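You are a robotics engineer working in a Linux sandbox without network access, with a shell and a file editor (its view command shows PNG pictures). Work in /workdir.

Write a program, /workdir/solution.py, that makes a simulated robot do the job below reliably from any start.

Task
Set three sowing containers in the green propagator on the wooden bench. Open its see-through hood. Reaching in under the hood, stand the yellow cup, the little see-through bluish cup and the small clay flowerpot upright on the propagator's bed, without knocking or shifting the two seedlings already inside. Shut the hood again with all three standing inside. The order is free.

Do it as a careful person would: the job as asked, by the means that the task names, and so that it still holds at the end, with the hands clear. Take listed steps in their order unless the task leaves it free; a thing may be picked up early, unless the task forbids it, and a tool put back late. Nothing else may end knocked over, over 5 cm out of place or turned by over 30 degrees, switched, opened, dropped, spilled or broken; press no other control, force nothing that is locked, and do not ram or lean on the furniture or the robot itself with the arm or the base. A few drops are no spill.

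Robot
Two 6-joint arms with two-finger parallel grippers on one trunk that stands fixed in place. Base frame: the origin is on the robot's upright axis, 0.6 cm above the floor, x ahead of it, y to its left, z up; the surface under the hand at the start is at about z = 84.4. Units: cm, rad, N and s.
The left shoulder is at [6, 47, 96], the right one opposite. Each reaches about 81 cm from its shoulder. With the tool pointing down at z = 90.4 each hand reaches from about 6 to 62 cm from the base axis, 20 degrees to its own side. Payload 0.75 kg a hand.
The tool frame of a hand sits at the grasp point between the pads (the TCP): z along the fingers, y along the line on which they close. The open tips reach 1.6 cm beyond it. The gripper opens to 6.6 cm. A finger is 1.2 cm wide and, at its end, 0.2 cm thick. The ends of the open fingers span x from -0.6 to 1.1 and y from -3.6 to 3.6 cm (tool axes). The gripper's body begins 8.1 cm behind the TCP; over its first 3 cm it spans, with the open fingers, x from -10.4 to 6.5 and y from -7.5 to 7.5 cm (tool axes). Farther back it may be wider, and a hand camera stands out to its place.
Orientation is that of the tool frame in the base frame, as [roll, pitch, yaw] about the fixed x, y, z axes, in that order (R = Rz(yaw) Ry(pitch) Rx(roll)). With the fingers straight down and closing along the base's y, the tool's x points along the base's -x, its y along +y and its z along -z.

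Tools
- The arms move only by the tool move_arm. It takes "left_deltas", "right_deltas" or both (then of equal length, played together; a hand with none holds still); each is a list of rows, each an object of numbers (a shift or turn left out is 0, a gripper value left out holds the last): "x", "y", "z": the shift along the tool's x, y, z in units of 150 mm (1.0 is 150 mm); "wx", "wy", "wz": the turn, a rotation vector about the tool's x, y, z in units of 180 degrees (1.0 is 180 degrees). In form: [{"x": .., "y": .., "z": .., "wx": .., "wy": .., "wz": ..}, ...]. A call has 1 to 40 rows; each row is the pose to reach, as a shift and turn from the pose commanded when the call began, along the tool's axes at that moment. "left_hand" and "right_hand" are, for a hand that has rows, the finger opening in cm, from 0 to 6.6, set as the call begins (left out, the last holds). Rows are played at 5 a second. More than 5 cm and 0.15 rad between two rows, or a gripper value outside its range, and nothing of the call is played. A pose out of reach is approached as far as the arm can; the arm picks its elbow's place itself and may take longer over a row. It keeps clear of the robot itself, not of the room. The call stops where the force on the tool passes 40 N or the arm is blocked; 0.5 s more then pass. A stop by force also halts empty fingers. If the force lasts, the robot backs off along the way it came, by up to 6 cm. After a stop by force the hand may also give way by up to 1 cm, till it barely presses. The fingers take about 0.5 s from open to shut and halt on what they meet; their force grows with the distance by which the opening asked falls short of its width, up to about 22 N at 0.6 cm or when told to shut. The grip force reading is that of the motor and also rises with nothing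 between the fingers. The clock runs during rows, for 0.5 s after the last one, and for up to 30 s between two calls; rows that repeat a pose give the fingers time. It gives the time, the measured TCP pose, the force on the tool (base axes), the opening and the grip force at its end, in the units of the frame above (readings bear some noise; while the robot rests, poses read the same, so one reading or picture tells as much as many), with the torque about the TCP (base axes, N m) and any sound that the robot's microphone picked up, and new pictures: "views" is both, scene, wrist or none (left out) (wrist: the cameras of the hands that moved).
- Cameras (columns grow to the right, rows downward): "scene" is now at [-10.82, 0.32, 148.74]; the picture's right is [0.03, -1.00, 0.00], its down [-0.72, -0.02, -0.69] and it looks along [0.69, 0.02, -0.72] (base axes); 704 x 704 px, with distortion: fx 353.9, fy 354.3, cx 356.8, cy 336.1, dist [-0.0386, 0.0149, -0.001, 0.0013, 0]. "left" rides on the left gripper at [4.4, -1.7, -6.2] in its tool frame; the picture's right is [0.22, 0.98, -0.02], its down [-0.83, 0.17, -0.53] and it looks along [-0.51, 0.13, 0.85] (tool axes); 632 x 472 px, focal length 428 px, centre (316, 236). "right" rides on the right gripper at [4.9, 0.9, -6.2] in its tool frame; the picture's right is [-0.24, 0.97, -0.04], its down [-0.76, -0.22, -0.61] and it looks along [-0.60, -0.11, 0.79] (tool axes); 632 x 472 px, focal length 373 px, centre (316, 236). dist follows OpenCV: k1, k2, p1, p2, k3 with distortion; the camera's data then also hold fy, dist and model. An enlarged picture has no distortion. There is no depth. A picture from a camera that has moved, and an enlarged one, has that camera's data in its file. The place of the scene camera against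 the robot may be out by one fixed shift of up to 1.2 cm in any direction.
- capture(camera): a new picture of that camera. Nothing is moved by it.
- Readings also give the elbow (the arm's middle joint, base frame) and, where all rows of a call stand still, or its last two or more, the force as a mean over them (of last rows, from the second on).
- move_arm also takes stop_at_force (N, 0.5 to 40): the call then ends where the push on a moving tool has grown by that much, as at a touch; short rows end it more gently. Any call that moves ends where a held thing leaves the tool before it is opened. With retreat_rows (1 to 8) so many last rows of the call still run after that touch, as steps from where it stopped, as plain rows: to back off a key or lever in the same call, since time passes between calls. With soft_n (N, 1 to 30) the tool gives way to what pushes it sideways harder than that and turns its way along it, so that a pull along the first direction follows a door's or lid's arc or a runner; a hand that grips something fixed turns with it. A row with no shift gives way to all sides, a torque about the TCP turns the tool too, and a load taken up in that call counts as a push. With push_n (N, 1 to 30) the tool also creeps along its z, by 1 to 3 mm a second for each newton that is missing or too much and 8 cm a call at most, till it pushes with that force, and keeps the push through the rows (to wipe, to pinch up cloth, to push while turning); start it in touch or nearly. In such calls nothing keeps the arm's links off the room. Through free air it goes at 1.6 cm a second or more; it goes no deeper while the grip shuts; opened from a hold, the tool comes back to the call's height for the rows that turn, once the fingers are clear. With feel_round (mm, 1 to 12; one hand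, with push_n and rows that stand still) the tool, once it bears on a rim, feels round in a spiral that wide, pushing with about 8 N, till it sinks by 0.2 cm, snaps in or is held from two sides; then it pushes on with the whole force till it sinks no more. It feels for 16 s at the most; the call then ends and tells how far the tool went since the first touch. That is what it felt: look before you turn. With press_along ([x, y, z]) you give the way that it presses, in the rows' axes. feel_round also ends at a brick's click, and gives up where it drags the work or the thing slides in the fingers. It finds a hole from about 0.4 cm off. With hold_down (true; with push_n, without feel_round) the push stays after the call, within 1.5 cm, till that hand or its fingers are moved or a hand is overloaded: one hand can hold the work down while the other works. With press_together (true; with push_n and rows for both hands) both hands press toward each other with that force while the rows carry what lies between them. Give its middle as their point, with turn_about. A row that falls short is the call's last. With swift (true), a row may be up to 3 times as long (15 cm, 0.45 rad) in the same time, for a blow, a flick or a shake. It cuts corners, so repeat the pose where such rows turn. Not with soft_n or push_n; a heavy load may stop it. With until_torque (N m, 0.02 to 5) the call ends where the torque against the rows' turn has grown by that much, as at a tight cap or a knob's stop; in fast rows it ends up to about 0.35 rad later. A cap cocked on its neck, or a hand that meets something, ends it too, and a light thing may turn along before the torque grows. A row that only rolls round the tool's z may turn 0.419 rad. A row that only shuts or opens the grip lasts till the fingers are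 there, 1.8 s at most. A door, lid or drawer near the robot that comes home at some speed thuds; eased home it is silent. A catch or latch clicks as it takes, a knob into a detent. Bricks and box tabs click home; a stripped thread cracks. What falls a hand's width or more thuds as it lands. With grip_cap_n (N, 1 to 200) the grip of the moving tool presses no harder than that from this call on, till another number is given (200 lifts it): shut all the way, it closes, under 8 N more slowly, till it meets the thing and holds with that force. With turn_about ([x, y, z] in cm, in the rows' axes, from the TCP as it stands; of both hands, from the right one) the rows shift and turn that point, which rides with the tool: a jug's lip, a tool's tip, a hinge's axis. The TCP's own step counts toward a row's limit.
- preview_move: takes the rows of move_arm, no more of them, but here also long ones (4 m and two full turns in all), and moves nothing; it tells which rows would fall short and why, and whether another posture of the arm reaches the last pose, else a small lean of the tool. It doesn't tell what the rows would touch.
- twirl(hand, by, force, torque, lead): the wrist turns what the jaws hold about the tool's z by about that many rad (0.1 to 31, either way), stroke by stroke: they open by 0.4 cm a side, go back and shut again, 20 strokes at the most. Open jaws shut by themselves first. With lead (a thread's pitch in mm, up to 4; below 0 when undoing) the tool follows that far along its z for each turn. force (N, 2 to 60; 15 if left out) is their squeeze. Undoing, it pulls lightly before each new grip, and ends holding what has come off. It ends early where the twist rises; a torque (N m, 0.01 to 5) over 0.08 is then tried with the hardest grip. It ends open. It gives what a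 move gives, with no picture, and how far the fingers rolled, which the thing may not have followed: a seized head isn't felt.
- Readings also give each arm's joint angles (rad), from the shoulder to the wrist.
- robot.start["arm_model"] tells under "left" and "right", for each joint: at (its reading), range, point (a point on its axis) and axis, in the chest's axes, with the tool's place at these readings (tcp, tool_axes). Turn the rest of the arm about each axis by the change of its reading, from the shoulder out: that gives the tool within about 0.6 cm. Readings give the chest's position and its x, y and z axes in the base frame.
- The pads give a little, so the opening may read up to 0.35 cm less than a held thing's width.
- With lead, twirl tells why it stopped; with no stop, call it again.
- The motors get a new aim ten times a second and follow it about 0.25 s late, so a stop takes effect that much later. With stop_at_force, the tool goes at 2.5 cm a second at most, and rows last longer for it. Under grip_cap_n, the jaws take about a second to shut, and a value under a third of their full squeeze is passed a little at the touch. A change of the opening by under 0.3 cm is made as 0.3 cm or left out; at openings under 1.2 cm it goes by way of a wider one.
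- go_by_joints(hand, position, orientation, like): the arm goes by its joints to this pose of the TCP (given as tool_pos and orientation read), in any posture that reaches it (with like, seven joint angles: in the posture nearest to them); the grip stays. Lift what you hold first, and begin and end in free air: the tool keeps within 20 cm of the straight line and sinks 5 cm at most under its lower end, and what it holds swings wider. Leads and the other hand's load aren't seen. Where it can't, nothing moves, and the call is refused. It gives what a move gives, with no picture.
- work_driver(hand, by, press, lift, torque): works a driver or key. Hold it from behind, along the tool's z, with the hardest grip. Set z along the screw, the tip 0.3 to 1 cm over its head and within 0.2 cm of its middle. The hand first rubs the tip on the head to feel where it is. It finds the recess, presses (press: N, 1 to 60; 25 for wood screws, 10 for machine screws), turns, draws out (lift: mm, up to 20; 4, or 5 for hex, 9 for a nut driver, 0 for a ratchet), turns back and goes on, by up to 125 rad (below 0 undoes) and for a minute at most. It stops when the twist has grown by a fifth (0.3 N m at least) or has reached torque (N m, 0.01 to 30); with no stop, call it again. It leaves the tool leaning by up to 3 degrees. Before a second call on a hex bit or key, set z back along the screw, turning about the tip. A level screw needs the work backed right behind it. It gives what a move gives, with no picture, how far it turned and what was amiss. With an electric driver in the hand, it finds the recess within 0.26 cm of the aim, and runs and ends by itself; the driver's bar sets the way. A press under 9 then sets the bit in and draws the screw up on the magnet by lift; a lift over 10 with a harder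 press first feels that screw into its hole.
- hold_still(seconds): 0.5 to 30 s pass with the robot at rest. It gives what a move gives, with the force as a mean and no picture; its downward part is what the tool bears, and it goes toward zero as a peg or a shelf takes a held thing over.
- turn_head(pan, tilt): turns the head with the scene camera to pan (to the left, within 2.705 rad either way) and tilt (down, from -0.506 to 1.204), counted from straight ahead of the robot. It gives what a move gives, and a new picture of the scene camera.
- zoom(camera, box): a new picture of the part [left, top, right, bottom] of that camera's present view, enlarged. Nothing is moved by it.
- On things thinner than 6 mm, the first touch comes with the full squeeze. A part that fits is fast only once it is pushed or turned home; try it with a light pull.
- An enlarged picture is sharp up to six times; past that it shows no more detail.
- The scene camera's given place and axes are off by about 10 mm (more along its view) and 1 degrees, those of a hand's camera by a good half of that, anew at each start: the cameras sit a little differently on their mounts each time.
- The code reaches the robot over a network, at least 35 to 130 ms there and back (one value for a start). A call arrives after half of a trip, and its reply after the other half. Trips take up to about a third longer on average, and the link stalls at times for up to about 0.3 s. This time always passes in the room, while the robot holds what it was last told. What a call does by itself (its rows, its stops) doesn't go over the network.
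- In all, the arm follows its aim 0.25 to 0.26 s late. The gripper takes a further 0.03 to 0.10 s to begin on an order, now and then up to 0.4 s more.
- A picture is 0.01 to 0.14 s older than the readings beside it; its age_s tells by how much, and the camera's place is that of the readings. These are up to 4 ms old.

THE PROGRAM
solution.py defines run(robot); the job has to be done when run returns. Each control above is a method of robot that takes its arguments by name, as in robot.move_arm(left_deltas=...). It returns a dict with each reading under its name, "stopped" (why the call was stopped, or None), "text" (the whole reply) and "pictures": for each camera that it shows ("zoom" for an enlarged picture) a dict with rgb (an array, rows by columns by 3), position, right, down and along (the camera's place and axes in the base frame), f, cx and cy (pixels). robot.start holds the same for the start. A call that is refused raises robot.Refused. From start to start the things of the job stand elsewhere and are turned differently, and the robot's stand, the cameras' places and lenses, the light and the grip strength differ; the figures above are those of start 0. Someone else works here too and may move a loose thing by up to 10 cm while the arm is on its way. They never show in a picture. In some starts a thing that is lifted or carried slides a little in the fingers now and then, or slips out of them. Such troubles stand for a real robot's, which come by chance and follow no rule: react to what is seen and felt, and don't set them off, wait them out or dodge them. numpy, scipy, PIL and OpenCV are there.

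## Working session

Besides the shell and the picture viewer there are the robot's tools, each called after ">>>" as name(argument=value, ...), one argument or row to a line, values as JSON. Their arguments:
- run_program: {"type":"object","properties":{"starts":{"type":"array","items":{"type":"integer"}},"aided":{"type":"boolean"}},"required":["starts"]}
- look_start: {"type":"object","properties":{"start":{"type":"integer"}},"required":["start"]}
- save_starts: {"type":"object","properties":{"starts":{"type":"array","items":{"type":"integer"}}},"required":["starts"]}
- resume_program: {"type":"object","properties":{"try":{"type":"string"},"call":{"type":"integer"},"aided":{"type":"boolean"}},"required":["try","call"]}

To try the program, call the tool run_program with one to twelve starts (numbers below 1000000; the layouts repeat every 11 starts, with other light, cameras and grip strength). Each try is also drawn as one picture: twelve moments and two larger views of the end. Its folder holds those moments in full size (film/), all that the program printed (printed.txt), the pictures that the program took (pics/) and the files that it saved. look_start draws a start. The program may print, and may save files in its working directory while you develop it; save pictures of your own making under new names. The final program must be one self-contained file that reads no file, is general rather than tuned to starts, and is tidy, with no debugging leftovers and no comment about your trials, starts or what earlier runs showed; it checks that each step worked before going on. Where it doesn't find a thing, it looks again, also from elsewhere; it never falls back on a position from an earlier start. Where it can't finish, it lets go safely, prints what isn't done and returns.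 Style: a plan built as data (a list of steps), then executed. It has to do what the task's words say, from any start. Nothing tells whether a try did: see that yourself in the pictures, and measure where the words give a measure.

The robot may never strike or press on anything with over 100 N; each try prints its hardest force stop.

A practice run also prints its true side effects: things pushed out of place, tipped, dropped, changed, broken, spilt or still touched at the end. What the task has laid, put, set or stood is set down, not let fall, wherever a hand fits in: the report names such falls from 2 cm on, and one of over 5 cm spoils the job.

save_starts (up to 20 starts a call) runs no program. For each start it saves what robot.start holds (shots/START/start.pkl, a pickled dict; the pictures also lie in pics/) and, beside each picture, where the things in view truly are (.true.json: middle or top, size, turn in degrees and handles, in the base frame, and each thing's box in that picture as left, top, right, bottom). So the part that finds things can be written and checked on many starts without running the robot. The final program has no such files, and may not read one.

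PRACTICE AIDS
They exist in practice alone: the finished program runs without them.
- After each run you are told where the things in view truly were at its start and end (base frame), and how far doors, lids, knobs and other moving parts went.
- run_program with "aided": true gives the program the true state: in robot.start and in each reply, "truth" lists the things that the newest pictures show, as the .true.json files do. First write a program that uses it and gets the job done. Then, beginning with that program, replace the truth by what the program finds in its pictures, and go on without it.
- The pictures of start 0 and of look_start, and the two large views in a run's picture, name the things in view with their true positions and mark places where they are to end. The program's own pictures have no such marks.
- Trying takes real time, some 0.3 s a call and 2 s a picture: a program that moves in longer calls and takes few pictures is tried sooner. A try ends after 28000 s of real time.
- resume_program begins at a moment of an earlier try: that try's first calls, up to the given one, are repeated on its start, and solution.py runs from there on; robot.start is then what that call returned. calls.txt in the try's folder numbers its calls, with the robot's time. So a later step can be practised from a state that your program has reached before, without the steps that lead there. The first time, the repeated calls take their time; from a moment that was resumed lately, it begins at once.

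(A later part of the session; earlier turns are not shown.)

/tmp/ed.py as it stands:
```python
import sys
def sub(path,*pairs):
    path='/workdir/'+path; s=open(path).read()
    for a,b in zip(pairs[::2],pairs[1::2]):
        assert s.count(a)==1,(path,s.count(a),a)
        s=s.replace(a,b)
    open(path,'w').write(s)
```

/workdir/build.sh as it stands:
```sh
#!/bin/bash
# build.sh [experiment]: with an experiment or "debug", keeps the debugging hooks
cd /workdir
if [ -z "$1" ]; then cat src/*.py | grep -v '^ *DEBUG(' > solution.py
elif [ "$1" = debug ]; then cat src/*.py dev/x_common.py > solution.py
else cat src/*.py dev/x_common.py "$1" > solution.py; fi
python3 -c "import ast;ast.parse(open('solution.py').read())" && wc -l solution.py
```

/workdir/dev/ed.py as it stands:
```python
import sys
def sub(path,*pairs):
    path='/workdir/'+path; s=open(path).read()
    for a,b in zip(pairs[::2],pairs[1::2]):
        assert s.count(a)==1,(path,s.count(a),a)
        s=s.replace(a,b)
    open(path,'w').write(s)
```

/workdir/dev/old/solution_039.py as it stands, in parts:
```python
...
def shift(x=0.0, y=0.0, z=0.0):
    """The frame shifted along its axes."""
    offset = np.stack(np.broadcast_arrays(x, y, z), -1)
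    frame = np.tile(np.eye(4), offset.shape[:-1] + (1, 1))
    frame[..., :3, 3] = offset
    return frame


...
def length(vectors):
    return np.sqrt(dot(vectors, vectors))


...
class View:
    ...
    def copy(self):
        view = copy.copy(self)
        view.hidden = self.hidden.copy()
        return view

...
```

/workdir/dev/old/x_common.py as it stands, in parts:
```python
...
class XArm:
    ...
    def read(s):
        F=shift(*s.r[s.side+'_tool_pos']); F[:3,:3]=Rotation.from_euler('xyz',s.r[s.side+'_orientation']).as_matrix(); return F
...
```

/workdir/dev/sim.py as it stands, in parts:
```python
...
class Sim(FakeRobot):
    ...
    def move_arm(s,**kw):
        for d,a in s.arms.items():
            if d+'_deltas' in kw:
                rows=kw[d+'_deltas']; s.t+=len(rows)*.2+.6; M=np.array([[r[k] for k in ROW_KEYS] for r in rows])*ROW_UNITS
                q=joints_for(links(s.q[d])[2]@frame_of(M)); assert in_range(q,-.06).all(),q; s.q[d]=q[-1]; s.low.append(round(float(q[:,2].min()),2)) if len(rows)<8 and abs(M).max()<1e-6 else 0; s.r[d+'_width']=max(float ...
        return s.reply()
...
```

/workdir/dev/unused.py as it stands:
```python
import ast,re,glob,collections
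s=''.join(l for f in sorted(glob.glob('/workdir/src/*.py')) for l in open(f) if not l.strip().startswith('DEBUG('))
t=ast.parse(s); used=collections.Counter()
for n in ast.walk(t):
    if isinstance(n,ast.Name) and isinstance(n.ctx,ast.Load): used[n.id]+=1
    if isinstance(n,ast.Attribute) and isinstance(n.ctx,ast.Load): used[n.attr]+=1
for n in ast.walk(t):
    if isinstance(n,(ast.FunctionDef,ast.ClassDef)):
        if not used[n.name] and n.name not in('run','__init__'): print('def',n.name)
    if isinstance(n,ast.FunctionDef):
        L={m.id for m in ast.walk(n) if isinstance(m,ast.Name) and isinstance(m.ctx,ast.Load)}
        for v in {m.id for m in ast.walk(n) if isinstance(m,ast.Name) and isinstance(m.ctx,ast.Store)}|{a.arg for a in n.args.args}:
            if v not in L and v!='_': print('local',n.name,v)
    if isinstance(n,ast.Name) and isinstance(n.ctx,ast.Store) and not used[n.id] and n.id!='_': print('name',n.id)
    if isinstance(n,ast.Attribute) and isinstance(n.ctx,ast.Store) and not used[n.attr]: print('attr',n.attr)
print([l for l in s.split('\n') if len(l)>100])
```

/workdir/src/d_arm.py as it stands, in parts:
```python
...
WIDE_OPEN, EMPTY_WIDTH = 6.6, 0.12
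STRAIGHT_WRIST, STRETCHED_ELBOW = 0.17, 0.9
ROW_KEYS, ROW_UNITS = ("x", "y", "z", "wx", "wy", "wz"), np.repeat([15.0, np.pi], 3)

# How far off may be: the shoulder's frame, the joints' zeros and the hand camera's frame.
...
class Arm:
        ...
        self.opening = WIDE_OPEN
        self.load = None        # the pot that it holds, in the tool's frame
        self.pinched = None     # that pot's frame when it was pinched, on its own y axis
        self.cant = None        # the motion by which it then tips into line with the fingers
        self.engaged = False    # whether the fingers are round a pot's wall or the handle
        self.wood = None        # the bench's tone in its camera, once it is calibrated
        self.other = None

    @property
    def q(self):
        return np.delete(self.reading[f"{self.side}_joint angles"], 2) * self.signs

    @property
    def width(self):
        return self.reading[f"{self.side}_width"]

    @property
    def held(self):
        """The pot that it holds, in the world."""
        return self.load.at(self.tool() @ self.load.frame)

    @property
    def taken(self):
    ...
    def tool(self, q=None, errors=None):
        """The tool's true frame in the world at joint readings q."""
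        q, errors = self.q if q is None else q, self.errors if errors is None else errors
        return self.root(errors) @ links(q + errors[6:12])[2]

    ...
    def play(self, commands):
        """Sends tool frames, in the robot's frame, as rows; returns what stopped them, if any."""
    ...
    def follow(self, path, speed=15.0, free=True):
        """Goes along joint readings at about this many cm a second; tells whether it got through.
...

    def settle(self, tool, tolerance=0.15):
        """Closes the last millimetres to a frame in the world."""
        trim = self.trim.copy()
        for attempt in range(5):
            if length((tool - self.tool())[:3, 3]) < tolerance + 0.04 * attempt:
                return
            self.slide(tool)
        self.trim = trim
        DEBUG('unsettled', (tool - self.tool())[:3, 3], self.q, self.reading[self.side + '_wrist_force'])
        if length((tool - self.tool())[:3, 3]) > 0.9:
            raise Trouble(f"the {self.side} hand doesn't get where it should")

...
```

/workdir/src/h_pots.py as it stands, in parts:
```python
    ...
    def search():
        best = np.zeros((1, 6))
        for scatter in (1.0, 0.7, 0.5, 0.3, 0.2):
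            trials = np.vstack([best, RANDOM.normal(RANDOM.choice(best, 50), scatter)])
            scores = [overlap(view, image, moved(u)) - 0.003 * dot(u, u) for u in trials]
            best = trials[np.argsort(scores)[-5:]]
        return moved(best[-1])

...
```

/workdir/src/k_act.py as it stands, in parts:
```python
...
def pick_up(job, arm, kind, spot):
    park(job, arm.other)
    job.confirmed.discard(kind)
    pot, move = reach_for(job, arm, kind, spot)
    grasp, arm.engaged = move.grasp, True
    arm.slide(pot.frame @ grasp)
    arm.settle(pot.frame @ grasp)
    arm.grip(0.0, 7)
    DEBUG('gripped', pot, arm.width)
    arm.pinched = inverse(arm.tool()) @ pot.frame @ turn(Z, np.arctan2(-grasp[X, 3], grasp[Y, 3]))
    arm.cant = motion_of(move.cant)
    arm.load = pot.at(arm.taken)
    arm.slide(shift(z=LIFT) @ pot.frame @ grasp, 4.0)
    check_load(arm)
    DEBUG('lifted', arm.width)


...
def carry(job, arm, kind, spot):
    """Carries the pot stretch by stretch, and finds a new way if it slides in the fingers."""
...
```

View /workdir/pics/m.png

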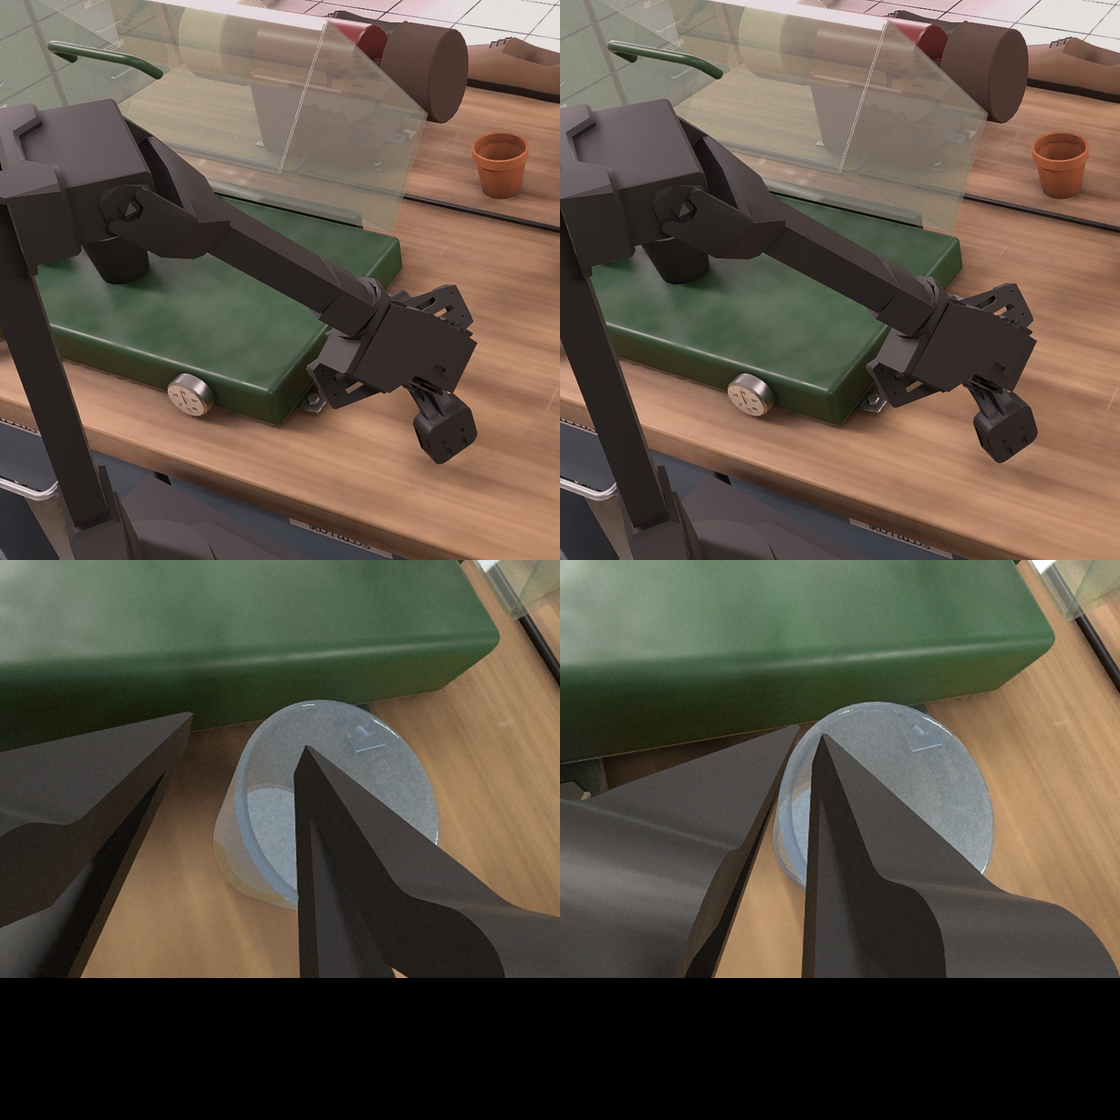

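```bash
cd /workdir && python - <<'E'
import glob,numpy as np,re
np.set_printoptions(suppress=True,linewidth=200,precision=2)
allf=[];pre=[]
for f in sorted(glob.glob('runs/0[23]*/follow.txt')):
    A=np.loadtxt(f); d=f[:-10]
    if A.ndim<2 or A.shape[1]!=46: continue
    calls={int(l.split()[0]):l.split()[3] for l in open(d+'calls.txt')}
    idx={int(r[0]):r for r in A}
    allf.append(A[A[:,2]==1])
    txt=open(d+'debug.txt').read()
    for m in re.finditer(r'# move ([^\n]*)\n(?:(?!# move).)*?# gripped (\w)(?:(?!STEP).)*STEP carry[^\n]*call (\d+)',txt,re.S):
        n=int(m[3]); 
        while n not in idx: n-=1
        n-=1
        while n not in idx: n-=1
        seq=[]
        while n in idx: seq.insert(0,idx[n]); n-=1
        while n not in idx: n-=1
        pre.append((d[5:-1],m[2],re.search(r'lean (\d+) flip (\d)',m[1]).groups(),idx[n][-1],[(round(r[-1]),round(r[-4],2)) for r in seq]))
A=np.vstack(allf); print(len(A),'fz pct',np.percentile(A[:,-1],[0,1,5,25,50,75,95,99,100]))
print(len(pre),np.percentile([p[4][-1][0] for p in pre],[0,10,50,75,90,95,100]))
for p in sorted(pre,key=lambda p:-p[4][-1][0])[:24]: print(*p)
E
cat > solution.py <<'E'
import numpy as np
from scipy.spatial.transform import Rotation
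def run(robot):
    r = robot.start
    for _ in range(6):
        up = Rotation.from_euler("xyz", r["left_orientation"]).as_matrix()[2] * 0.15 / 15
        r = robot.move_arm(left_deltas=[dict(zip("xyz", map(float, up)))] * 2)
        print(r["left_wrist_force"], r["left_tool_pos"])
        if r["left_wrist_force"][2] < 5: break
    r = robot.move_arm(left_deltas=[{}] * 7, left_hand=0.0, stop_at_force=10)
    print(r["stopped"], r["left_width"], r["left_wrist_force"], r["left_tool_pos"])
E
```

```text
2371 fz pct [-19.1  -12.23 -10.6   -7.1   -1.6    3.1    7.9   12.46  31.4 ]
106 [-10.    -3.     1.     4.     7.     7.75  25.  ]
023_start111 b ('58', '1') -5.0 [(-6, np.float64(0.03)), (11, np.float64(-0.35)), (15, np.float64(-0.31)), (16, np.float64(-0.3)), (18, np.float64(-0.29)), (23, np.float64(-0.27)), (25, np.float64(-0.23))]
038_start221 b ('58', '1') 6.0 [(-6, np.float64(0.02)), (13, np.float64(-0.21)), (9, np.float64(-0.19)), (12, np.float64(-0.24)), (16, np.float64(-0.19))]
038_start56 b ('58', '1') 4.7 [(7, np.float64(-0.0)), (11, np.float64(-0.24)), (8, np.float64(-0.21)), (12, np.float64(-0.16))]
023_start120 b ('58', '1') 3.9 [(9, np.float64(-0.25)), (8, np.float64(-0.24)), (9, np.float64(-0.25)), (10, np.float64(-0.27)), (11, np.float64(-0.27))]
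025_start122 b ('58', '1') 7.1 [(-5, np.float64(-0.07)), (10, np.float64(-0.16)), (9, np.float64(-0.15)), (11, np.float64(-0.16))]
020_start11 b ('33', '1') -5.4 [(0, np.float64(0.0)), (8, np.float64(-0.06))]
020_start16 b ('33', '1') -3.1 [(-9, np.float64(0.01)), (7, np.float64(-0.04))]
021_start24 c ('33', '1') 3.1 [(-2, np.float64(-0.04)), (7, np.float64(-0.05))]
021_start24 c ('49', '1') -1.1 [(0, np.float64(0.12)), (-2, np.float64(-0.01)), (7, np.float64(0.0))]
021_start29 y ('33', '1') 7.9 [(-10, np.float64(0.05)), (7, np.float64(0.01))]
021_start29 y ('33', '1') -0.6 [(-5, np.float64(-0.13)), (0, np.float64(0.05)), (7, np.float64(-0.14)), (7, np.float64(0.02))]
023_start110 b ('33', '1') 7.1 [(-3, np.float64(0.05)), (7, np.float64(0.04))]
023_start110 y ('33', '1') 6.5 [(-3, np.float64(0.09)), (7, np.float64(-0.06))]
031_start202 b ('33', '1') 5.8 [(-1, np.float64(0.08)), (7, np.float64(-0.03))]
035_start213 y ('49', '0') 0.3 [(7, np.float64(-0.16)), (2, np.float64(0.15)), (-1, np.float64(0.07)), (7, np.float64(-0.22)), (7, np.float64(-0.12))]
020_start18 y ('49', '0') -10.1 [(-4, np.float64(-0.06)), (6, np.float64(-0.06))]
021_start24 b ('33', '1') -8.4 [(-9, np.float64(0.14)), (-8, np.float64(-0.22)), (-2, np.float64(-0.01)), (6, np.float64(-0.05))]
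021_start24 y ('49', '0') -0.9 [(-2, np.float64(0.07)), (6, np.float64(0.07))]
021_start25 c ('33', '1') -0.5 [(-9, np.float64(-0.01)), (6, np.float64(-0.03))]
025_start113 c ('33', '1') -1.3 [(-6, np.float64(-0.27)), (6, np.float64(-0.18)), (6, np.float64(0.08))]
035_start213 b ('33', '1') 5.8 [(0, np.float64(-0.21)), (4, np.float64(0.08)), (-6, np.float64(-0.06)), (6, np.float64(0.01))]
020_start16 c ('49', '1') -1.1 [(-9, np.float64(0.15)), (-8, np.float64(0.04)), (5, np.float64(-0.07))]
021_start24 b ('33', '1') 4.0 [(-2, np.float64(-0.02)), (5, np.float64(-0.1))]
023_start116 y ('33', '1') -3.0 [(-3, np.float64(-0.0)), (5, np.float64(0.02))]
```

>>> resume_program(
  try="040_start232",
  call=81,
)

```text
start 232: the program ran to its end; ended at 256 s after 6 calls; force stops 0; side effects: dosing cup is still touched; picture: runs/043_start232/film.png
truly, at the start (base frame, cm): propagator hood middle [36.7, 74.3, 99.8], turned to -0.0 degrees (shut 0.0, open 48.0); dosing cup middle [39.0, 48.2, 87.9], turned 149.0 degrees; yellow drinking cup middle [61.7, 34.7, 89.9], turned 15.0 degrees; small clay flowerpot middle [72.4, 53.2, 88.1], turned 165.0 degrees; basil seedling middle [31.5, 89.8, 93.1], turned 83.0 degrees; mint seedling middle [33.4, 78.3, 93.1], turned -16.0 degrees; limewash pot middle [42.9, -56.9, 87.8], turned -83.0 degrees; bean seed tub middle [46.5, -37.3, 89.8], turned -83.0 degrees; label drawer middle [36.3, 44.8, 71.2], slid to 0.0 (shut 0.0, open 28.8)
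truly, at the end (base frame, cm): propagator hood middle [47.5, 75.6, 106.5], turned to 47.7 degrees (shut 0.0, open 48.0); dosing cup middle [38.9, 48.2, 88.2], turned 144.0 degrees; propagator bed top [36.9, 74.3, 89.8], turned -83.0 degrees; yellow drinking cup middle [61.7, 34.7, 89.9], turned 15.0 degrees; small clay flowerpot middle [72.4, 53.2, 88.1], turned 165.0 degrees; mint seedling middle [33.4, 78.3, 93.1], turned -16.0 degrees; label drawer middle [36.3, 44.8, 71.2], slid to 0.0 (shut 0.0, open 28.8); propagator switch middle [20.5, 86.4, 87.2], turned to -0.0 degrees (shut 0.0, open 40.0); seed drawer middle [31.3, 85.7, 71.2], slid to 0.0 (shut 0.0, open 28.8); polisher brush wheel middle [74.2, 65.4, 98.3], turned to 0.0 degrees (shut 0.0, open 360.0)
truly, parts that move: propagator hood turns from 0 (shut) to 48 (open) degrees: -0 at the start, -0 to 47.7 on the way, 47.7 at the end; label drawer slides from 0 (shut) to 288 (open) mm: 0 at the start, 0 to 0 on the way, 0 at the end; propagator switch turns from 0 (shut) to 40 (open) degrees: -0 at the start, -0 to -0 on the way, -0 at the end; polisher brush wheel turns from 0 (shut) to 360 (open) degrees: 0 at the start, 0 to 0 on the way, 0 at the end; seed drawer slides from 0 (shut) to 288 (open) mm: 0 at the start, 0 to 0 on the way, 0 at the end
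[0.9, -4.9, 13.9] [36.99, 48.66, 91.4]
[1.4, -2.6, 10.8] [36.89, 48.65, 91.38]
[0.7, -3.0, 9.9] [36.86, 48.65, 91.38]
[3.0, -3.1, 5.8] [36.78, 48.66, 91.4]
[4.5, -4.7, 4.3] [36.71, 48.67, 91.4]
None 0.75 [2.3, -2.6, 3.2] [36.64, 48.73, 91.42]
```

```bash
cd /workdir && grep -n "settle(" src/*.py && python - <<'E'
import sys; sys.path.insert(0,'dev')
from ed import sub
sub('src/d_arm.py','''STRAIGHT_WRIST, STRETCHED_ELBOW = 0.17, 0.9
''','''STRAIGHT_WRIST, STRETCHED_ELBOW = 0.17, 0.9
PRESSING = 8.5  # an upward force in N that the joints' friction alone seldom gives
''','''    @property
    def held(self):''','''    @property
    def bearing(self):
        """The upward force on the hand."""
        return self.reading[f"{self.side}_wrist_force"][Z]

    @property
    def held(self):''','''    def settle(self, tool, tolerance=0.15):
        """Closes the last millimetres to a frame in the world."""
        trim = self.trim.copy()
        for attempt in range(5):
            if length((tool - self.tool())[:3, 3]) < tolerance + 0.04 * attempt:
''','''    def ease_off(self):
        """Raises the command by steps, until the fingers only rest on what is under them."""
        for _ in range(4):
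            if self.bearing > PRESSING / 2:
                self.play(np.array([shift(z=0.2) @ self.command] * 2))

    def settle(self, tool, may_touch=False):
        """Closes the last millimetres to a frame in the world, or to a rim just short of it."""
        trim = self.trim.copy()
        for attempt in range(5):
            if may_touch and self.bearing > PRESSING:
                self.ease_off()
                break
            if length((tool - self.tool())[:3, 3]) < 0.15 + 0.04 * attempt:
''')
sub('src/k_act.py','arm.settle(pot.frame @ grasp)','arm.settle(pot.frame @ grasp, may_touch=True)')
E
./build.sh debug
```

```text
src/d_arm.py:221:    def settle(self, tool, tolerance=0.15):
src/k_act.py:50:    arm.settle(tools[0] @ shift(z=-FORK_BACK_OFF))
src/k_act.py:109:        arm.settle(pot.frame @ ready)
src/k_act.py:117:            arm.settle(seen.frame @ ready)
src/k_act.py:139:    arm.settle(pot.frame @ grasp)
src/k_act.py:231:    arm.settle(shift(z=LIFT / 2) @ tool)
2572 solution.py
```

>>> run_program(
  starts=[232,111,221,120],
  aided=true,
)

```text
start 232: the program ran to its end; ended at 446 s after 174 calls; force stops 0; side effects: none; picture: runs/044_start232/film.png
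truly, at the start (base frame, cm): propagator hood middle [36.7, 74.3, 99.8], turned to -0.0 degrees (shut 0.0, open 48.0); dosing cup middle [39.0, 48.2, 87.9], turned 149.0 degrees; yellow drinking cup middle [61.7, 34.7, 89.9], turned 15.0 degrees; small clay flowerpot middle [72.4, 53.2, 88.1], turned 165.0 degrees; basil seedling middle [31.5, 89.8, 93.1], turned 83.0 degrees; mint seedling middle [33.4, 78.3, 93.1], turned -16.0 degrees; limewash pot middle [42.9, -56.9, 87.8], turned -83.0 degrees; bean seed tub middle [46.5, -37.3, 89.8], turned -83.0 degrees; label drawer middle [36.3, 44.8, 71.2], slid to 0.0 (shut 0.0, open 28.8)
truly, at the end (base frame, cm): propagator hood middle [36.7, 74.3, 99.8], turned to -0.0 degrees (shut 0.0, open 48.0); dosing cup middle [39.5, 66.5, 92.9], turned 134.0 degrees; yellow drinking cup middle [34.0, 59.6, 94.9], turned 39.0 degrees; small clay flowerpot middle [31.8, 69.0, 93.1], turned 101.0 degrees; basil seedling middle [31.5, 89.8, 93.1], turned 83.0 degrees; mint seedling middle [33.4, 78.3, 93.1], turned -16.0 degrees
truly, parts that move: propagator hood turns from 0 (shut) to 48 (open) degrees: -0 at the start, -0 to 47.9 on the way, -0 at the end; label drawer slides from 0 (shut) to 288 (open) mm: 0 at the start, 0 to 0 on the way, 0 at the end; propagator switch turns from 0 (shut) to 40 (open) degrees: -0 at the start, -0 to -0 on the way, -0 at the end; seed drawer slides from 0 (shut) to 288 (open) mm: 0 at the start, 0 to 0 on the way, 0 at the end; sprayer vent button slides from 0 (shut) to 5 (open) mm: -0 at the start, -0 to -0 on the way, -0 at the end; sprayer plunger slides from 0 (shut) to 100 (open) mm: -0 at the start, -0 to -0 on the way, -0 at the end; sprayer thumb button slides from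 0 (shut) to 5 (open) mm: -0 at the start, -0 to -0 on the way, -0 at the end; polisher brush wheel turns from 0 (shut) to 360 (open) degrees: 0 at the start, 0 to 0 on the way, 0 at the end
All three stand under the shut hood.

start 111: the program ran to its end; ended at 429 s after 170 calls; force stops 0; side effects: none; picture: runs/044_start111/film.png
truly, at the start (base frame, cm): propagator hood middle [36.7, 74.3, 99.8], turned to -0.0 degrees (shut 0.0, open 48.0); dosing cup middle [39.0, 48.2, 87.9], turned 149.0 degrees; propagator bed top [36.9, 74.3, 89.8], turned -83.0 degrees; yellow drinking cup middle [61.7, 34.7, 89.9], turned 15.0 degrees; small clay flowerpot middle [72.4, 53.2, 88.1], turned 165.0 degrees; basil seedling middle [31.5, 89.8, 93.1], turned 83.0 degrees; mint seedling middle [33.4, 78.3, 93.1], turned -16.0 degrees; limewash pot middle [42.9, -56.9, 87.8], turned -83.0 degrees; bean seed tub middle [46.5, -37.3, 89.8], turned -83.0 degrees; label drawer middle [36.3, 44.8, 71.2], slid to 0.0 (shut 0.0, open 28.8)
truly, at the end (base frame, cm): propagator hood middle [36.7, 74.3, 99.8], turned to -0.0 degrees (shut 0.0, open 48.0); dosing cup middle [41.4, 66.4, 92.9], turned 146.0 degrees; yellow drinking cup middle [33.9, 59.7, 94.9], turned 41.0 degrees; small clay flowerpot middle [31.8, 69.1, 93.1], turned 115.0 degrees; basil seedling middle [31.5, 89.8, 93.1], turned 83.0 degrees; mint seedling middle [33.4, 78.3, 93.1], turned -16.0 degrees
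truly, parts that move: propagator hood turns from 0 (shut) to 48 (open) degrees: -0 at the start, -0 to 47.6 on the way, -0 at the end; label drawer slides from 0 (shut) to 288 (open) mm: 0 at the start, 0 to 0 on the way, 0 at the end; propagator switch turns from 0 (shut) to 40 (open) degrees: -0 at the start, -0 to -0 on the way, -0 at the end; seed drawer slides from 0 (shut) to 288 (open) mm: 0 at the start, 0 to 0 on the way, 0 at the end; sprayer vent button slides from 0 (shut) to 5 (open) mm: -0 at the start, -0 to -0 on the way, -0 at the end; sprayer plunger slides from 0 (shut) to 100 (open) mm: -0 at the start, -0 to -0 on the way, -0 at the end; sprayer thumb button slides from 0 (shut) to 5 (open) mm: -0 at the start, -0 to -0 on the way, -0 at the end; pot drawer slides from 0 (shut) to 288 (open) mm: 0 at the start, 0 to 0 on the way, 0 at the end
All three stand under the shut hood.

start 221: the program ran to its end; ended at 445 s after 178 calls; force stops 0; side effects: none; picture: runs/044_start221/film.png
truly, at the start (base frame, cm): propagator hood middle [36.7, 74.3, 99.8], turned to -0.0 degrees (shut 0.0, open 48.0); dosing cup middle [39.0, 48.2, 87.9], turned 149.0 degrees; yellow drinking cup middle [61.7, 34.7, 89.9], turned 15.0 degrees; small clay flowerpot middle [72.4, 53.2, 88.1], turned 165.0 degrees; basil seedling middle [31.5, 89.8, 93.1], turned 83.0 degrees; mint seedling middle [33.4, 78.3, 93.1], turned -16.0 degrees; limewash pot middle [42.9, -56.9, 87.8], turned -83.0 degrees; bean seed tub middle [46.5, -37.3, 89.8], turned -83.0 degrees; label drawer middle [36.3, 44.8, 71.2], slid to 0.0 (shut 0.0, open 28.8)
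truly, at the end (base frame, cm): propagator hood middle [36.7, 74.3, 99.8], turned to -0.0 degrees (shut 0.0, open 48.0); dosing cup middle [41.5, 66.4, 92.9], turned 152.0 degrees; yellow drinking cup middle [34.1, 59.7, 94.9], turned 39.0 degrees; small clay flowerpot middle [31.9, 69.0, 93.1], turned 115.0 degrees; basil seedling middle [31.5, 89.8, 93.1], turned 83.0 degrees; mint seedling middle [33.4, 78.3, 93.1], turned -16.0 degrees
truly, parts that move: propagator hood turns from 0 (shut) to 48 (open) degrees: -0 at the start, -0 to 47.8 on the way, -0 at the end; label drawer slides from 0 (shut) to 288 (open) mm: 0 at the start, 0 to 0 on the way, 0 at the end; propagator switch turns from 0 (shut) to 40 (open) degrees: -0 at the start, -0 to -0 on the way, -0 at the end; seed drawer slides from 0 (shut) to 288 (open) mm: 0 at the start, 0 to 0 on the way, 0 at the end; sprayer vent button slides from 0 (shut) to 5 (open) mm: -0 at the start, -0 to -0 on the way, -0 at the end; sprayer plunger slides from 0 (shut) to 100 (open) mm: -0 at the start, -0 to -0 on the way, -0 at the end; sprayer thumb button slides from 0 (shut) to 5 (open) mm: -0 at the start, -0 to -0 on the way, -0 at the end; polisher brush wheel turns from 0 (shut) to 360 (open) degrees: 0 at the start, 0 to 0 on the way, 0 at the end
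All three stand under the shut hood.

start 120: the program ran to its end; ended at 434 s after 185 calls; force stops 0; side effects: none; picture: runs/044_start120/film.png
truly, at the start (base frame, cm): propagator hood middle [49.1, 65.1, 101.8], turned to 8.2 degrees (shut 0.0, open 48.0); dosing cup middle [37.1, 25.5, 88.0], turned 109.0 degrees; yellow drinking cup middle [57.4, 22.0, 90.0], turned 3.0 degrees; small clay flowerpot middle [66.6, 40.8, 88.3], turned -51.0 degrees; basil seedling middle [41.5, 80.0, 92.9], turned 142.0 degrees; mint seedling middle [44.1, 63.2, 92.9], turned 87.0 degrees; bean seed tub middle [51.0, -47.0, 90.0], turned -86.0 degrees; limewash pot middle [46.2, -66.3, 88.0], turned -86.0 degrees; propagator switch middle [32.2, 78.1, 87.3], turned to -0.0 degrees (shut 0.0, open 40.0); sprayer thumb button middle [65.8, -23.0, 108.7], slid to -0.0 (shut 0.0, open 0.5)
truly, at the end (base frame, cm): propagator hood middle [47.7, 65.0, 100.0], turned to -0.0 degrees (shut 0.0, open 48.0); dosing cup middle [51.3, 57.0, 93.0], turned -176.0 degrees; yellow drinking cup middle [44.5, 72.4, 95.1], turned 42.0 degrees; small clay flowerpot middle [43.1, 51.4, 93.3], turned -85.0 degrees; basil seedling middle [41.5, 80.0, 92.9], turned 142.0 degrees; mint seedling middle [44.1, 63.2, 92.9], turned 87.0 degrees; propagator switch middle [32.2, 78.1, 87.3], turned to -0.0 degrees (shut 0.0, open 40.0)
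truly, parts that move: propagator hood turns from 0 (shut) to 48 (open) degrees: 8.2 at the start, -0 to 47.5 on the way, -0 at the end; propagator switch turns from 0 (shut) to 40 (open) degrees: -0 at the start, -0 to -0 on the way, -0 at the end; sprayer thumb button slides from 0 (shut) to 5 (open) mm: -0 at the start, -0 to -0 on the way, -0 at the end; seed drawer slides from 0 (shut) to 288 (open) mm: 0 at the start, 0 to 0 on the way, 0 at the end; label drawer slides from 0 (shut) to 288 (open) mm: 0 at the start, 0 to 0 on the way, 0 at the end; sprayer vent button slides from 0 (shut) to 5 (open) mm: -0 at the start, -0 to -0 on the way, -0 at the end; sprayer plunger slides from 0 (shut) to 100 (open) mm: -0 at the start, -0 to -0 on the way, -0 at the end; polisher brush wheel turns from 0 (shut) to 360 (open) degrees: 0 at the start, 0 to 0 on the way, 0 at the end
All three stand under the shut hood.
```

```bash
cd /workdir && grep -h "unsettled\|gripped blu" runs/044_start*/debug.txt | cut -c1-140; ./build.sh && python dev/unused.py; awk 'length>100' solution.py; grep -n -i "debug\|truth\|open(" solution.py; python -c "import solution"; cp solution.py dev/old/solution_045.py; cp -r src dev/old/src_045
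```

```text
  # unsettled [-0.29  0.18 -0.39] [-0.5  -0.02  2.56  1.44  1.02  0.6 ] [-5.1, -0.2, 1.5]
  # gripped bluish mid [ -1.18 -26.39   3.13] tilt 0 | true-est [0.54 0.04 0.17] tilt 5 dr -0.02 0.61
  # unsettled [-0.18  0.17 -0.23] [-0.74 -0.08  2.62  2.16  0.54  0.53] [6.5, -1.8, 4.1]
  # gripped bluish mid [-12.57 -39.38   3.27] tilt 0 | true-est [-0.19  0.49  0.03] tilt 6 dr 0.00 0.8
  # unsettled [-0.14  0.11 -0.43] [-0.48 -0.02  2.56  1.45  1.    0.59] [-5.9, 1.8, 0.9]
  # gripped bluish mid [ -0.97 -26.12   2.76] tilt 0 | true-est [ 0.05 -0.09  0.44] tilt 4 dr -0.01 0.74
  # unsettled [-0.17 -0.06 -0.29] [-0.53  0.09  2.4   1.19  1.2   0.61] [4.0, -1.6, 1.9]
  # gripped bluish mid [ -1.32 -26.23   3.12] tilt 0 | true-est [0.41 0.12 0.18] tilt 7 dr -0.01 0.6
2461 solution.py
[]
```

>>> run_program(
  starts=[234,235,236,237,238,239],
)

```text
start 234: the program ran to its end; ended at 465 s after 195 calls; force stops 0; side effects: none; picture: runs/045_start234/film.png
truly, at the start (base frame, cm): propagator hood middle [53.7, 53.4, 101.4], turned to 9.4 degrees (shut 0.0, open 48.0); dosing cup middle [48.7, 29.8, 87.3], turned 108.0 degrees; propagator bed top [52.2, 53.6, 89.4], turned -96.0 degrees; yellow drinking cup middle [64.5, 17.4, 89.3], turned -166.0 degrees; small clay flowerpot middle [71.0, 28.8, 87.6], turned 165.0 degrees; basil seedling middle [52.0, 64.5, 92.5], turned 71.0 degrees; mint seedling middle [53.7, 53.2, 92.5], turned -11.0 degrees; bean seed tub middle [36.2, -57.4, 89.4], turned -96.0 degrees; sprayer vent button middle [56.3, -27.4, 106.1], slid to -0.0 (shut 0.0, open 0.5); sprayer plunger middle [61.3, -27.9, 111.5], slid to -0.0 (shut 0.0, open 10.0); propagator switch middle [39.0, 69.1, 86.7], turned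 to -0.0 degrees (shut 0.0, open 40.0); limewash pot middle [28.2, -75.6, 87.4], turned -96.0 degrees; pressure sprayer middle [60.5, -28.8, 96.1], turned -96.0 degrees; flour scoop middle [55.7, -63.5, 86.4], turned -96.0 degrees
truly, at the end (base frame, cm): propagator hood middle [52.0, 53.6, 99.4], turned to -0.0 degrees (shut 0.0, open 48.0); dosing cup middle [45.6, 48.3, 92.3], turned 50.0 degrees; propagator bed top [52.2, 53.6, 89.4], turned -96.0 degrees; yellow drinking cup middle [47.2, 39.7, 94.3], turned -175.0 degrees; small clay flowerpot middle [47.1, 57.5, 92.6], turned -142.0 degrees; basil seedling middle [52.0, 64.5, 92.5], turned 71.0 degrees; mint seedling middle [53.7, 53.2, 92.5], turned -11.0 degrees
truly, parts that move: propagator hood turns from 0 (shut) to 48 (open) degrees: 9.4 at the start, -0 to 47.9 on the way, -0 at the end; sprayer vent button slides from 0 (shut) to 5 (open) mm: -0 at the start, -0 to -0 on the way, -0 at the end; sprayer plunger slides from 0 (shut) to 100 (open) mm: -0 at the start, -0 to -0 on the way, -0 at the end; propagator switch turns from 0 (shut) to 40 (open) degrees: -0 at the start, -0 to -0 on the way, -0 at the end; seed drawer slides from 0 (shut) to 288 (open) mm: 0 at the start, 0 to 0 on the way, 0 at the end; sprayer thumb button slides from 0 (shut) to 5 (open) mm: -0 at the start, -0 to -0 on the way, -0 at the end; label drawer slides from 0 (shut) to 288 (open) mm: 0 at the start, 0 to 0 on the way, 0 at the end; polisher brush wheel turns from 0 (shut) to 360 (open) degrees: 0 at the start, 0 to 0 on the way, 0 at the end
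All three stand under the shut hood.

start 235: the program ran to its end; ended at 432 s after 174 calls; force stops 0; side effects: none; picture: runs/045_start235/film.png
truly, at the start (base frame, cm): propagator hood middle [46.0, 68.8, 102.1], turned to 6.2 degrees (shut 0.0, open 48.0); dosing cup middle [44.9, 43.5, 88.8], turned 147.0 degrees; propagator bed top [45.1, 68.8, 90.7], turned -92.0 degrees; yellow drinking cup middle [52.3, 28.9, 90.9], turned -36.0 degrees; small clay flowerpot middle [74.3, 41.1, 89.1], turned 2.0 degrees; basil seedling middle [50.4, 79.0, 93.8], turned 12.0 degrees; mint seedling middle [38.1, 70.6, 93.8], turned -41.0 degrees; bean seed tub middle [36.9, -43.0, 90.7], turned -92.0 degrees; limewash pot middle [30.2, -61.7, 88.7], turned -92.0 degrees; flour scoop middle [56.7, -47.7, 87.8], turned -92.0 degrees; limewash brush middle [51.6, -64.5, 86.4], turned -2.0 degrees; sprayer vent button middle [54.2, -11.6, 107.4], slid to -0.0 (shut 0.0, open 0.5)
truly, at the end (base frame, cm): propagator hood middle [45.0, 68.8, 100.7], turned to 0.0 degrees (shut 0.0, open 48.0); dosing cup middle [38.7, 53.6, 93.8], turned 95.0 degrees; yellow drinking cup middle [42.9, 62.0, 95.9], turned -47.0 degrees; small clay flowerpot middle [40.7, 82.4, 94.1], turned -38.0 degrees; basil seedling middle [50.4, 79.0, 93.8], turned 12.0 degrees; mint seedling middle [38.1, 70.6, 93.8], turned -41.0 degrees; propagator switch middle [30.9, 83.4, 88.0], turned to -0.0 degrees (shut 0.0, open 40.0)
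truly, parts that move: propagator hood turns from 0 (shut) to 48 (open) degrees: 6.2 at the start, 0 to 47.6 on the way, 0 at the end; sprayer vent button slides from 0 (shut) to 5 (open) mm: -0 at the start, -0 to -0 on the way, -0 at the end; propagator switch turns from 0 (shut) to 40 (open) degrees: -0 at the start, -0 to -0 on the way, -0 at the end; label drawer slides from 0 (shut) to 288 (open) mm: 0 at the start, 0 to 0 on the way, 0 at the end; seed drawer slides from 0 (shut) to 288 (open) mm: 0 at the start, 0 to 0 on the way, 0 at the end; pot drawer slides from 0 (shut) to 288 (open) mm: 0 at the start, 0 to 0 on the way, 0 at the end; sprayer plunger slides from 0 (shut) to 100 (open) mm: -0 at the start, -0 to -0 on the way, -0 at the end; sprayer thumb button slides from 0 (shut) to 5 (open) mm: -0 at the start, -0 to -0 on the way, -0 at the end
All three stand under the shut hood.

start 236: the program ran to its end; ended at 506 s after 205 calls; force stops 0; side effects: none; picture: runs/045_start236/film.png
truly, at the start (base frame, cm): propagator hood middle [41.3, 15.7, 102.1], turned to 9.3 degrees (shut 0.0, open 48.0); dosing cup middle [30.1, -29.9, 88.3], turned -79.0 degrees; propagator bed top [39.8, 15.7, 90.1], turned -90.0 degrees; yellow drinking cup middle [45.4, -38.8, 90.4], turned -115.0 degrees; small clay flowerpot middle [39.9, -26.1, 88.5], turned -89.0 degrees; basil seedling middle [47.6, 31.8, 93.0], turned -45.0 degrees; mint seedling middle [46.0, 21.5, 93.0], turned -10.0 degrees; sprayer vent button middle [43.1, -64.3, 106.8], slid to -0.0 (shut 0.0, open 0.5); sprayer plunger middle [48.2, -64.3, 112.2], slid to -0.0 (shut 0.0, open 10.0); pressure sprayer middle [47.4, -65.3, 96.8], turned -90.0 degrees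; propagator switch middle [25.0, 29.7, 87.4], turned to -0.0 degrees (shut 0.0, open 40.0)
truly, at the end (base frame, cm): propagator hood middle [39.6, 15.7, 100.1], turned to -0.0 degrees (shut 0.0, open 48.0); dosing cup middle [34.0, 12.0, 93.3], turned 4.0 degrees; yellow drinking cup middle [35.9, 1.5, 95.4], turned -34.0 degrees; small clay flowerpot middle [35.5, 27.7, 93.5], turned -6.0 degrees; basil seedling middle [47.6, 31.8, 93.0], turned -45.0 degrees; mint seedling middle [46.0, 21.5, 93.0], turned -10.0 degrees; bean seed tub middle [36.0, -96.3, 90.1], turned -90.0 degrees
truly, parts that move: propagator hood turns from 0 (shut) to 48 (open) degrees: 9.3 at the start, -0 to 47.6 on the way, -0 at the end; sprayer vent button slides from 0 (shut) to 5 (open) mm: -0 at the start, -0 to -0 on the way, -0 at the end; sprayer plunger slides from 0 (shut) to 100 (open) mm: -0 at the start, -0 to -0 on the way, -0 at the end; propagator switch turns from 0 (shut) to 40 (open) degrees: -0 at the start, -0 to -0 on the way, -0 at the end; label drawer slides from 0 (shut) to 288 (open) mm: 0 at the start, 0 to 0 on the way, 0 at the end; sprayer thumb button slides from 0 (shut) to 5 (open) mm: -0 at the start, -0 to -0 on the way, -0 at the end; pot drawer slides from 0 (shut) to 288 (open) mm: 0 at the start, 0 to 0 on the way, 0 at the end; seed drawer slides from 0 (shut) to 288 (open) mm: 0 at the start, 0 to 0 on the way, 0 at the end
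All three stand under the shut hood.

start 237: the program ran to its end; ended at 575 s after 233 calls; force stops 0; side effects: none; picture: runs/045_start237/film.png
truly, at the start (base frame, cm): propagator hood middle [56.7, 35.2, 101.5], turned to 5.8 degrees (shut 0.0, open 48.0); dosing cup middle [38.3, 6.0, 88.1], turned 40.0 degrees; propagator bed top [55.9, 35.3, 90.2], turned -95.0 degrees; yellow drinking cup middle [35.5, -20.5, 90.0], turned 129.0 degrees; small clay flowerpot middle [63.1, -14.6, 88.5], turned 84.0 degrees; basil seedling middle [52.4, 43.2, 93.6], turned 148.0 degrees; mint seedling middle [61.7, 30.4, 93.6], turned -148.0 degrees; sprayer vent button middle [43.9, -49.8, 106.9], slid to -0.0 (shut 0.0, open 0.5); sprayer plunger middle [49.0, -50.2, 112.3], slid to -0.0 (shut 0.0, open 10.0); sprayer thumb button middle [48.1, -59.2, 109.0], slid to -0.0 (shut 0.0, open 0.5); pressure sprayer middle [48.1, -51.2, 97.0], turned -95.0 degrees; propagator switch middle [42.5, 50.6, 87.6], turned to -0.0 degrees (shut 0.0, open 40.0); bean seed tub middle [41.5, -75.9, 90.3], turned -95.0 degrees
truly, at the end (base frame, cm): propagator hood middle [55.7, 35.3, 100.3], turned to -0.0 degrees (shut 0.0, open 48.0); dosing cup middle [51.0, 51.3, 93.1], turned 99.0 degrees; propagator bed top [55.9, 35.3, 90.2], turned -95.0 degrees; yellow drinking cup middle [49.6, 21.3, 95.0], turned -128.0 degrees; small clay flowerpot middle [51.0, 32.1, 93.5], turned 163.0 degrees; basil seedling middle [52.4, 43.2, 93.6], turned 148.0 degrees; mint seedling middle [61.7, 30.4, 93.6], turned -148.0 degrees
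truly, parts that move: propagator hood turns from 0 (shut) to 48 (open) degrees: 5.8 at the start, -0 to 48 on the way, -0 at the end; sprayer vent button slides from 0 (shut) to 5 (open) mm: -0 at the start, -0 to -0 on the way, -0 at the end; sprayer plunger slides from 0 (shut) to 100 (open) mm: -0 at the start, -0 to -0 on the way, -0 at the end; sprayer thumb button slides from 0 (shut) to 5 (open) mm: -0 at the start, -0 to -0 on the way, -0 at the end; propagator switch turns from 0 (shut) to 40 (open) degrees: -0 at the start, -0 to -0 on the way, -0 at the end; seed drawer slides from 0 (shut) to 288 (open) mm: 0 at the start, 0 to 0 on the way, 0 at the end; label drawer slides from 0 (shut) to 288 (open) mm: 0 at the start, 0 to 0 on the way, 0 at the end; pot drawer slides from 0 (shut) to 288 (open) mm: 0 at the start, 0 to 0 on the way, 0 at the end
All three stand under the shut hood.

start 238: the program ran to its end; ended at 587 s after 242 calls; force stops 0; side effects: none; picture: runs/045_start238/film.png
truly, at the start (base frame, cm): propagator hood middle [50.7, 10.4, 100.9], turned to -0.0 degrees (shut 0.0, open 48.0); dosing cup middle [34.7, -15.5, 88.9], turned 46.0 degrees; propagator bed top [50.9, 10.4, 90.9], turned -96.0 degrees; yellow drinking cup middle [30.0, -47.2, 90.8], turned 122.0 degrees; small clay flowerpot middle [52.1, -23.0, 89.4], turned 68.0 degrees; basil seedling middle [53.5, 21.3, 94.0], turned -174.0 degrees; mint seedling middle [52.0, 7.3, 94.0], turned 4.0 degrees; sprayer vent button middle [37.2, -77.8, 107.6], slid to -0.0 (shut 0.0, open 0.5); sprayer plunger middle [42.2, -78.3, 113.0], slid to -0.0 (shut 0.0, open 10.0); propagator switch middle [37.7, 25.9, 88.3], turned to -0.0 degrees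 (shut 0.0, open 40.0); pressure sprayer middle [41.4, -79.2, 97.7], turned -96.0 degrees; sprayer thumb button middle [41.3, -87.3, 109.7], slid to -0.0 (shut 0.0, open 0.5)
truly, at the end (base frame, cm): propagator hood middle [50.8, 10.4, 101.0], turned to 0.4 degrees (shut 0.0, open 48.0); dosing cup middle [46.2, 25.3, 93.9], turned 93.0 degrees; propagator bed top [50.9, 10.4, 90.9], turned -96.0 degrees; yellow drinking cup middle [46.8, 14.2, 95.8], turned -114.0 degrees; small clay flowerpot middle [43.7, -3.1, 94.4], turned 77.0 degrees; basil seedling middle [53.5, 21.3, 94.0], turned -174.0 degrees; mint seedling middle [52.0, 7.3, 94.0], turned 4.0 degrees; bean seed tub middle [34.8, -100.5, 91.0], turned -96.0 degrees; sprayer plunger middle [42.2, -78.3, 113.0], slid to -0.0 (shut 0.0, open 10.0)
truly, parts that move: propagator hood turns from 0 (shut) to 48 (open) degrees: -0 at the start, -0 to 48 on the way, 0.4 at the end; sprayer vent button slides from 0 (shut) to 5 (open) mm: -0 at the start, -0 to -0 on the way, -0 at the end; sprayer plunger slides from 0 (shut) to 100 (open) mm: -0 at the start, -0 to -0 on the way, -0 at the end; propagator switch turns from 0 (shut) to 40 (open) degrees: -0 at the start, -0 to -0 on the way, -0 at the end; sprayer thumb button slides from 0 (shut) to 5 (open) mm: -0 at the start, -0 to -0 on the way, -0 at the end; seed drawer slides from 0 (shut) to 288 (open) mm: 0 at the start, 0 to 0 on the way, 0 at the end; label drawer slides from 0 (shut) to 288 (open) mm: 0 at the start, 0 to 0 on the way, 0 at the end; polisher brush wheel turns from 0 (shut) to 360 (open) degrees: 0 at the start, 0 to 0 on the way, 0 at the end
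Couldn't pick up the yellow cup: the yellow cup isn't where it seemed to be.
All three stand under the shut hood.

start 239: the program ran to its end; ended at 619 s after 245 calls; force stops 0; side effects: none; picture: runs/045_start239/film.png
truly, at the start (base frame, cm): propagator hood middle [52.2, 21.2, 101.1], turned to 9.4 degrees (shut 0.0, open 48.0); dosing cup middle [43.0, -7.2, 87.1], turned -173.0 degrees; propagator bed top [50.8, 21.3, 89.0], turned -93.0 degrees; yellow drinking cup middle [35.0, -19.3, 89.1], turned 151.0 degrees; small clay flowerpot middle [55.3, -15.7, 87.3], turned -31.0 degrees; basil seedling middle [44.7, 28.4, 92.3], turned -143.0 degrees; mint seedling middle [58.0, 16.4, 92.3], turned -35.0 degrees; sprayer vent button middle [42.4, -54.4, 105.7], slid to -0.0 (shut 0.0, open 0.5); sprayer plunger middle [47.5, -54.7, 111.1], slid to -0.0 (shut 0.0, open 10.0); pressure sprayer middle [46.7, -55.6, 95.8], turned -93.0 degrees; propagator switch middle [36.8, 36.1, 86.4], turned to -0.0 degrees (shut 0.0, open 40.0)
truly, at the end (base frame, cm): propagator hood middle [50.6, 21.3, 99.0], turned to -0.0 degrees (shut 0.0, open 48.0); dosing cup middle [45.3, 37.2, 92.1], turned -157.0 degrees; propagator bed top [50.8, 21.3, 89.0], turned -93.0 degrees; yellow drinking cup middle [46.4, 17.6, 94.1], turned -100.0 degrees; small clay flowerpot middle [44.3, 7.5, 92.3], turned 20.0 degrees; basil seedling middle [44.7, 28.4, 92.3], turned -143.0 degrees; mint seedling middle [58.0, 16.4, 92.3], turned -35.0 degrees
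truly, parts that move: propagator hood turns from 0 (shut) to 48 (open) degrees: 9.4 at the start, -0 to 48 on the way, -0 at the end; sprayer vent button slides from 0 (shut) to 5 (open) mm: -0 at the start, -0 to -0 on the way, -0 at the end; sprayer plunger slides from 0 (shut) to 100 (open) mm: -0 at the start, -0 to -0 on the way, -0 at the end; propagator switch turns from 0 (shut) to 40 (open) degrees: -0 at the start, -0 to -0 on the way, -0 at the end; seed drawer slides from 0 (shut) to 288 (open) mm: 0 at the start, 0 to 0 on the way, 0 at the end; label drawer slides from 0 (shut) to 288 (open) mm: 0 at the start, 0 to 0 on the way, 0 at the end; sprayer thumb button slides from 0 (shut) to 5 (open) mm: -0 at the start, -0 to -0 on the way, -0 at the end; polisher brush wheel turns from 0 (shut) to 360 (open) degrees: 0 at the start, 0 to 0 on the way, 0 at the end
Couldn't carry it to the bed: the yellow cup has slid to the fingertips.
All three stand under the shut hood.
```

```bash
cd /workdir; cmp solution.py dev/old/solution_045.py
```

```text
(no output)
```

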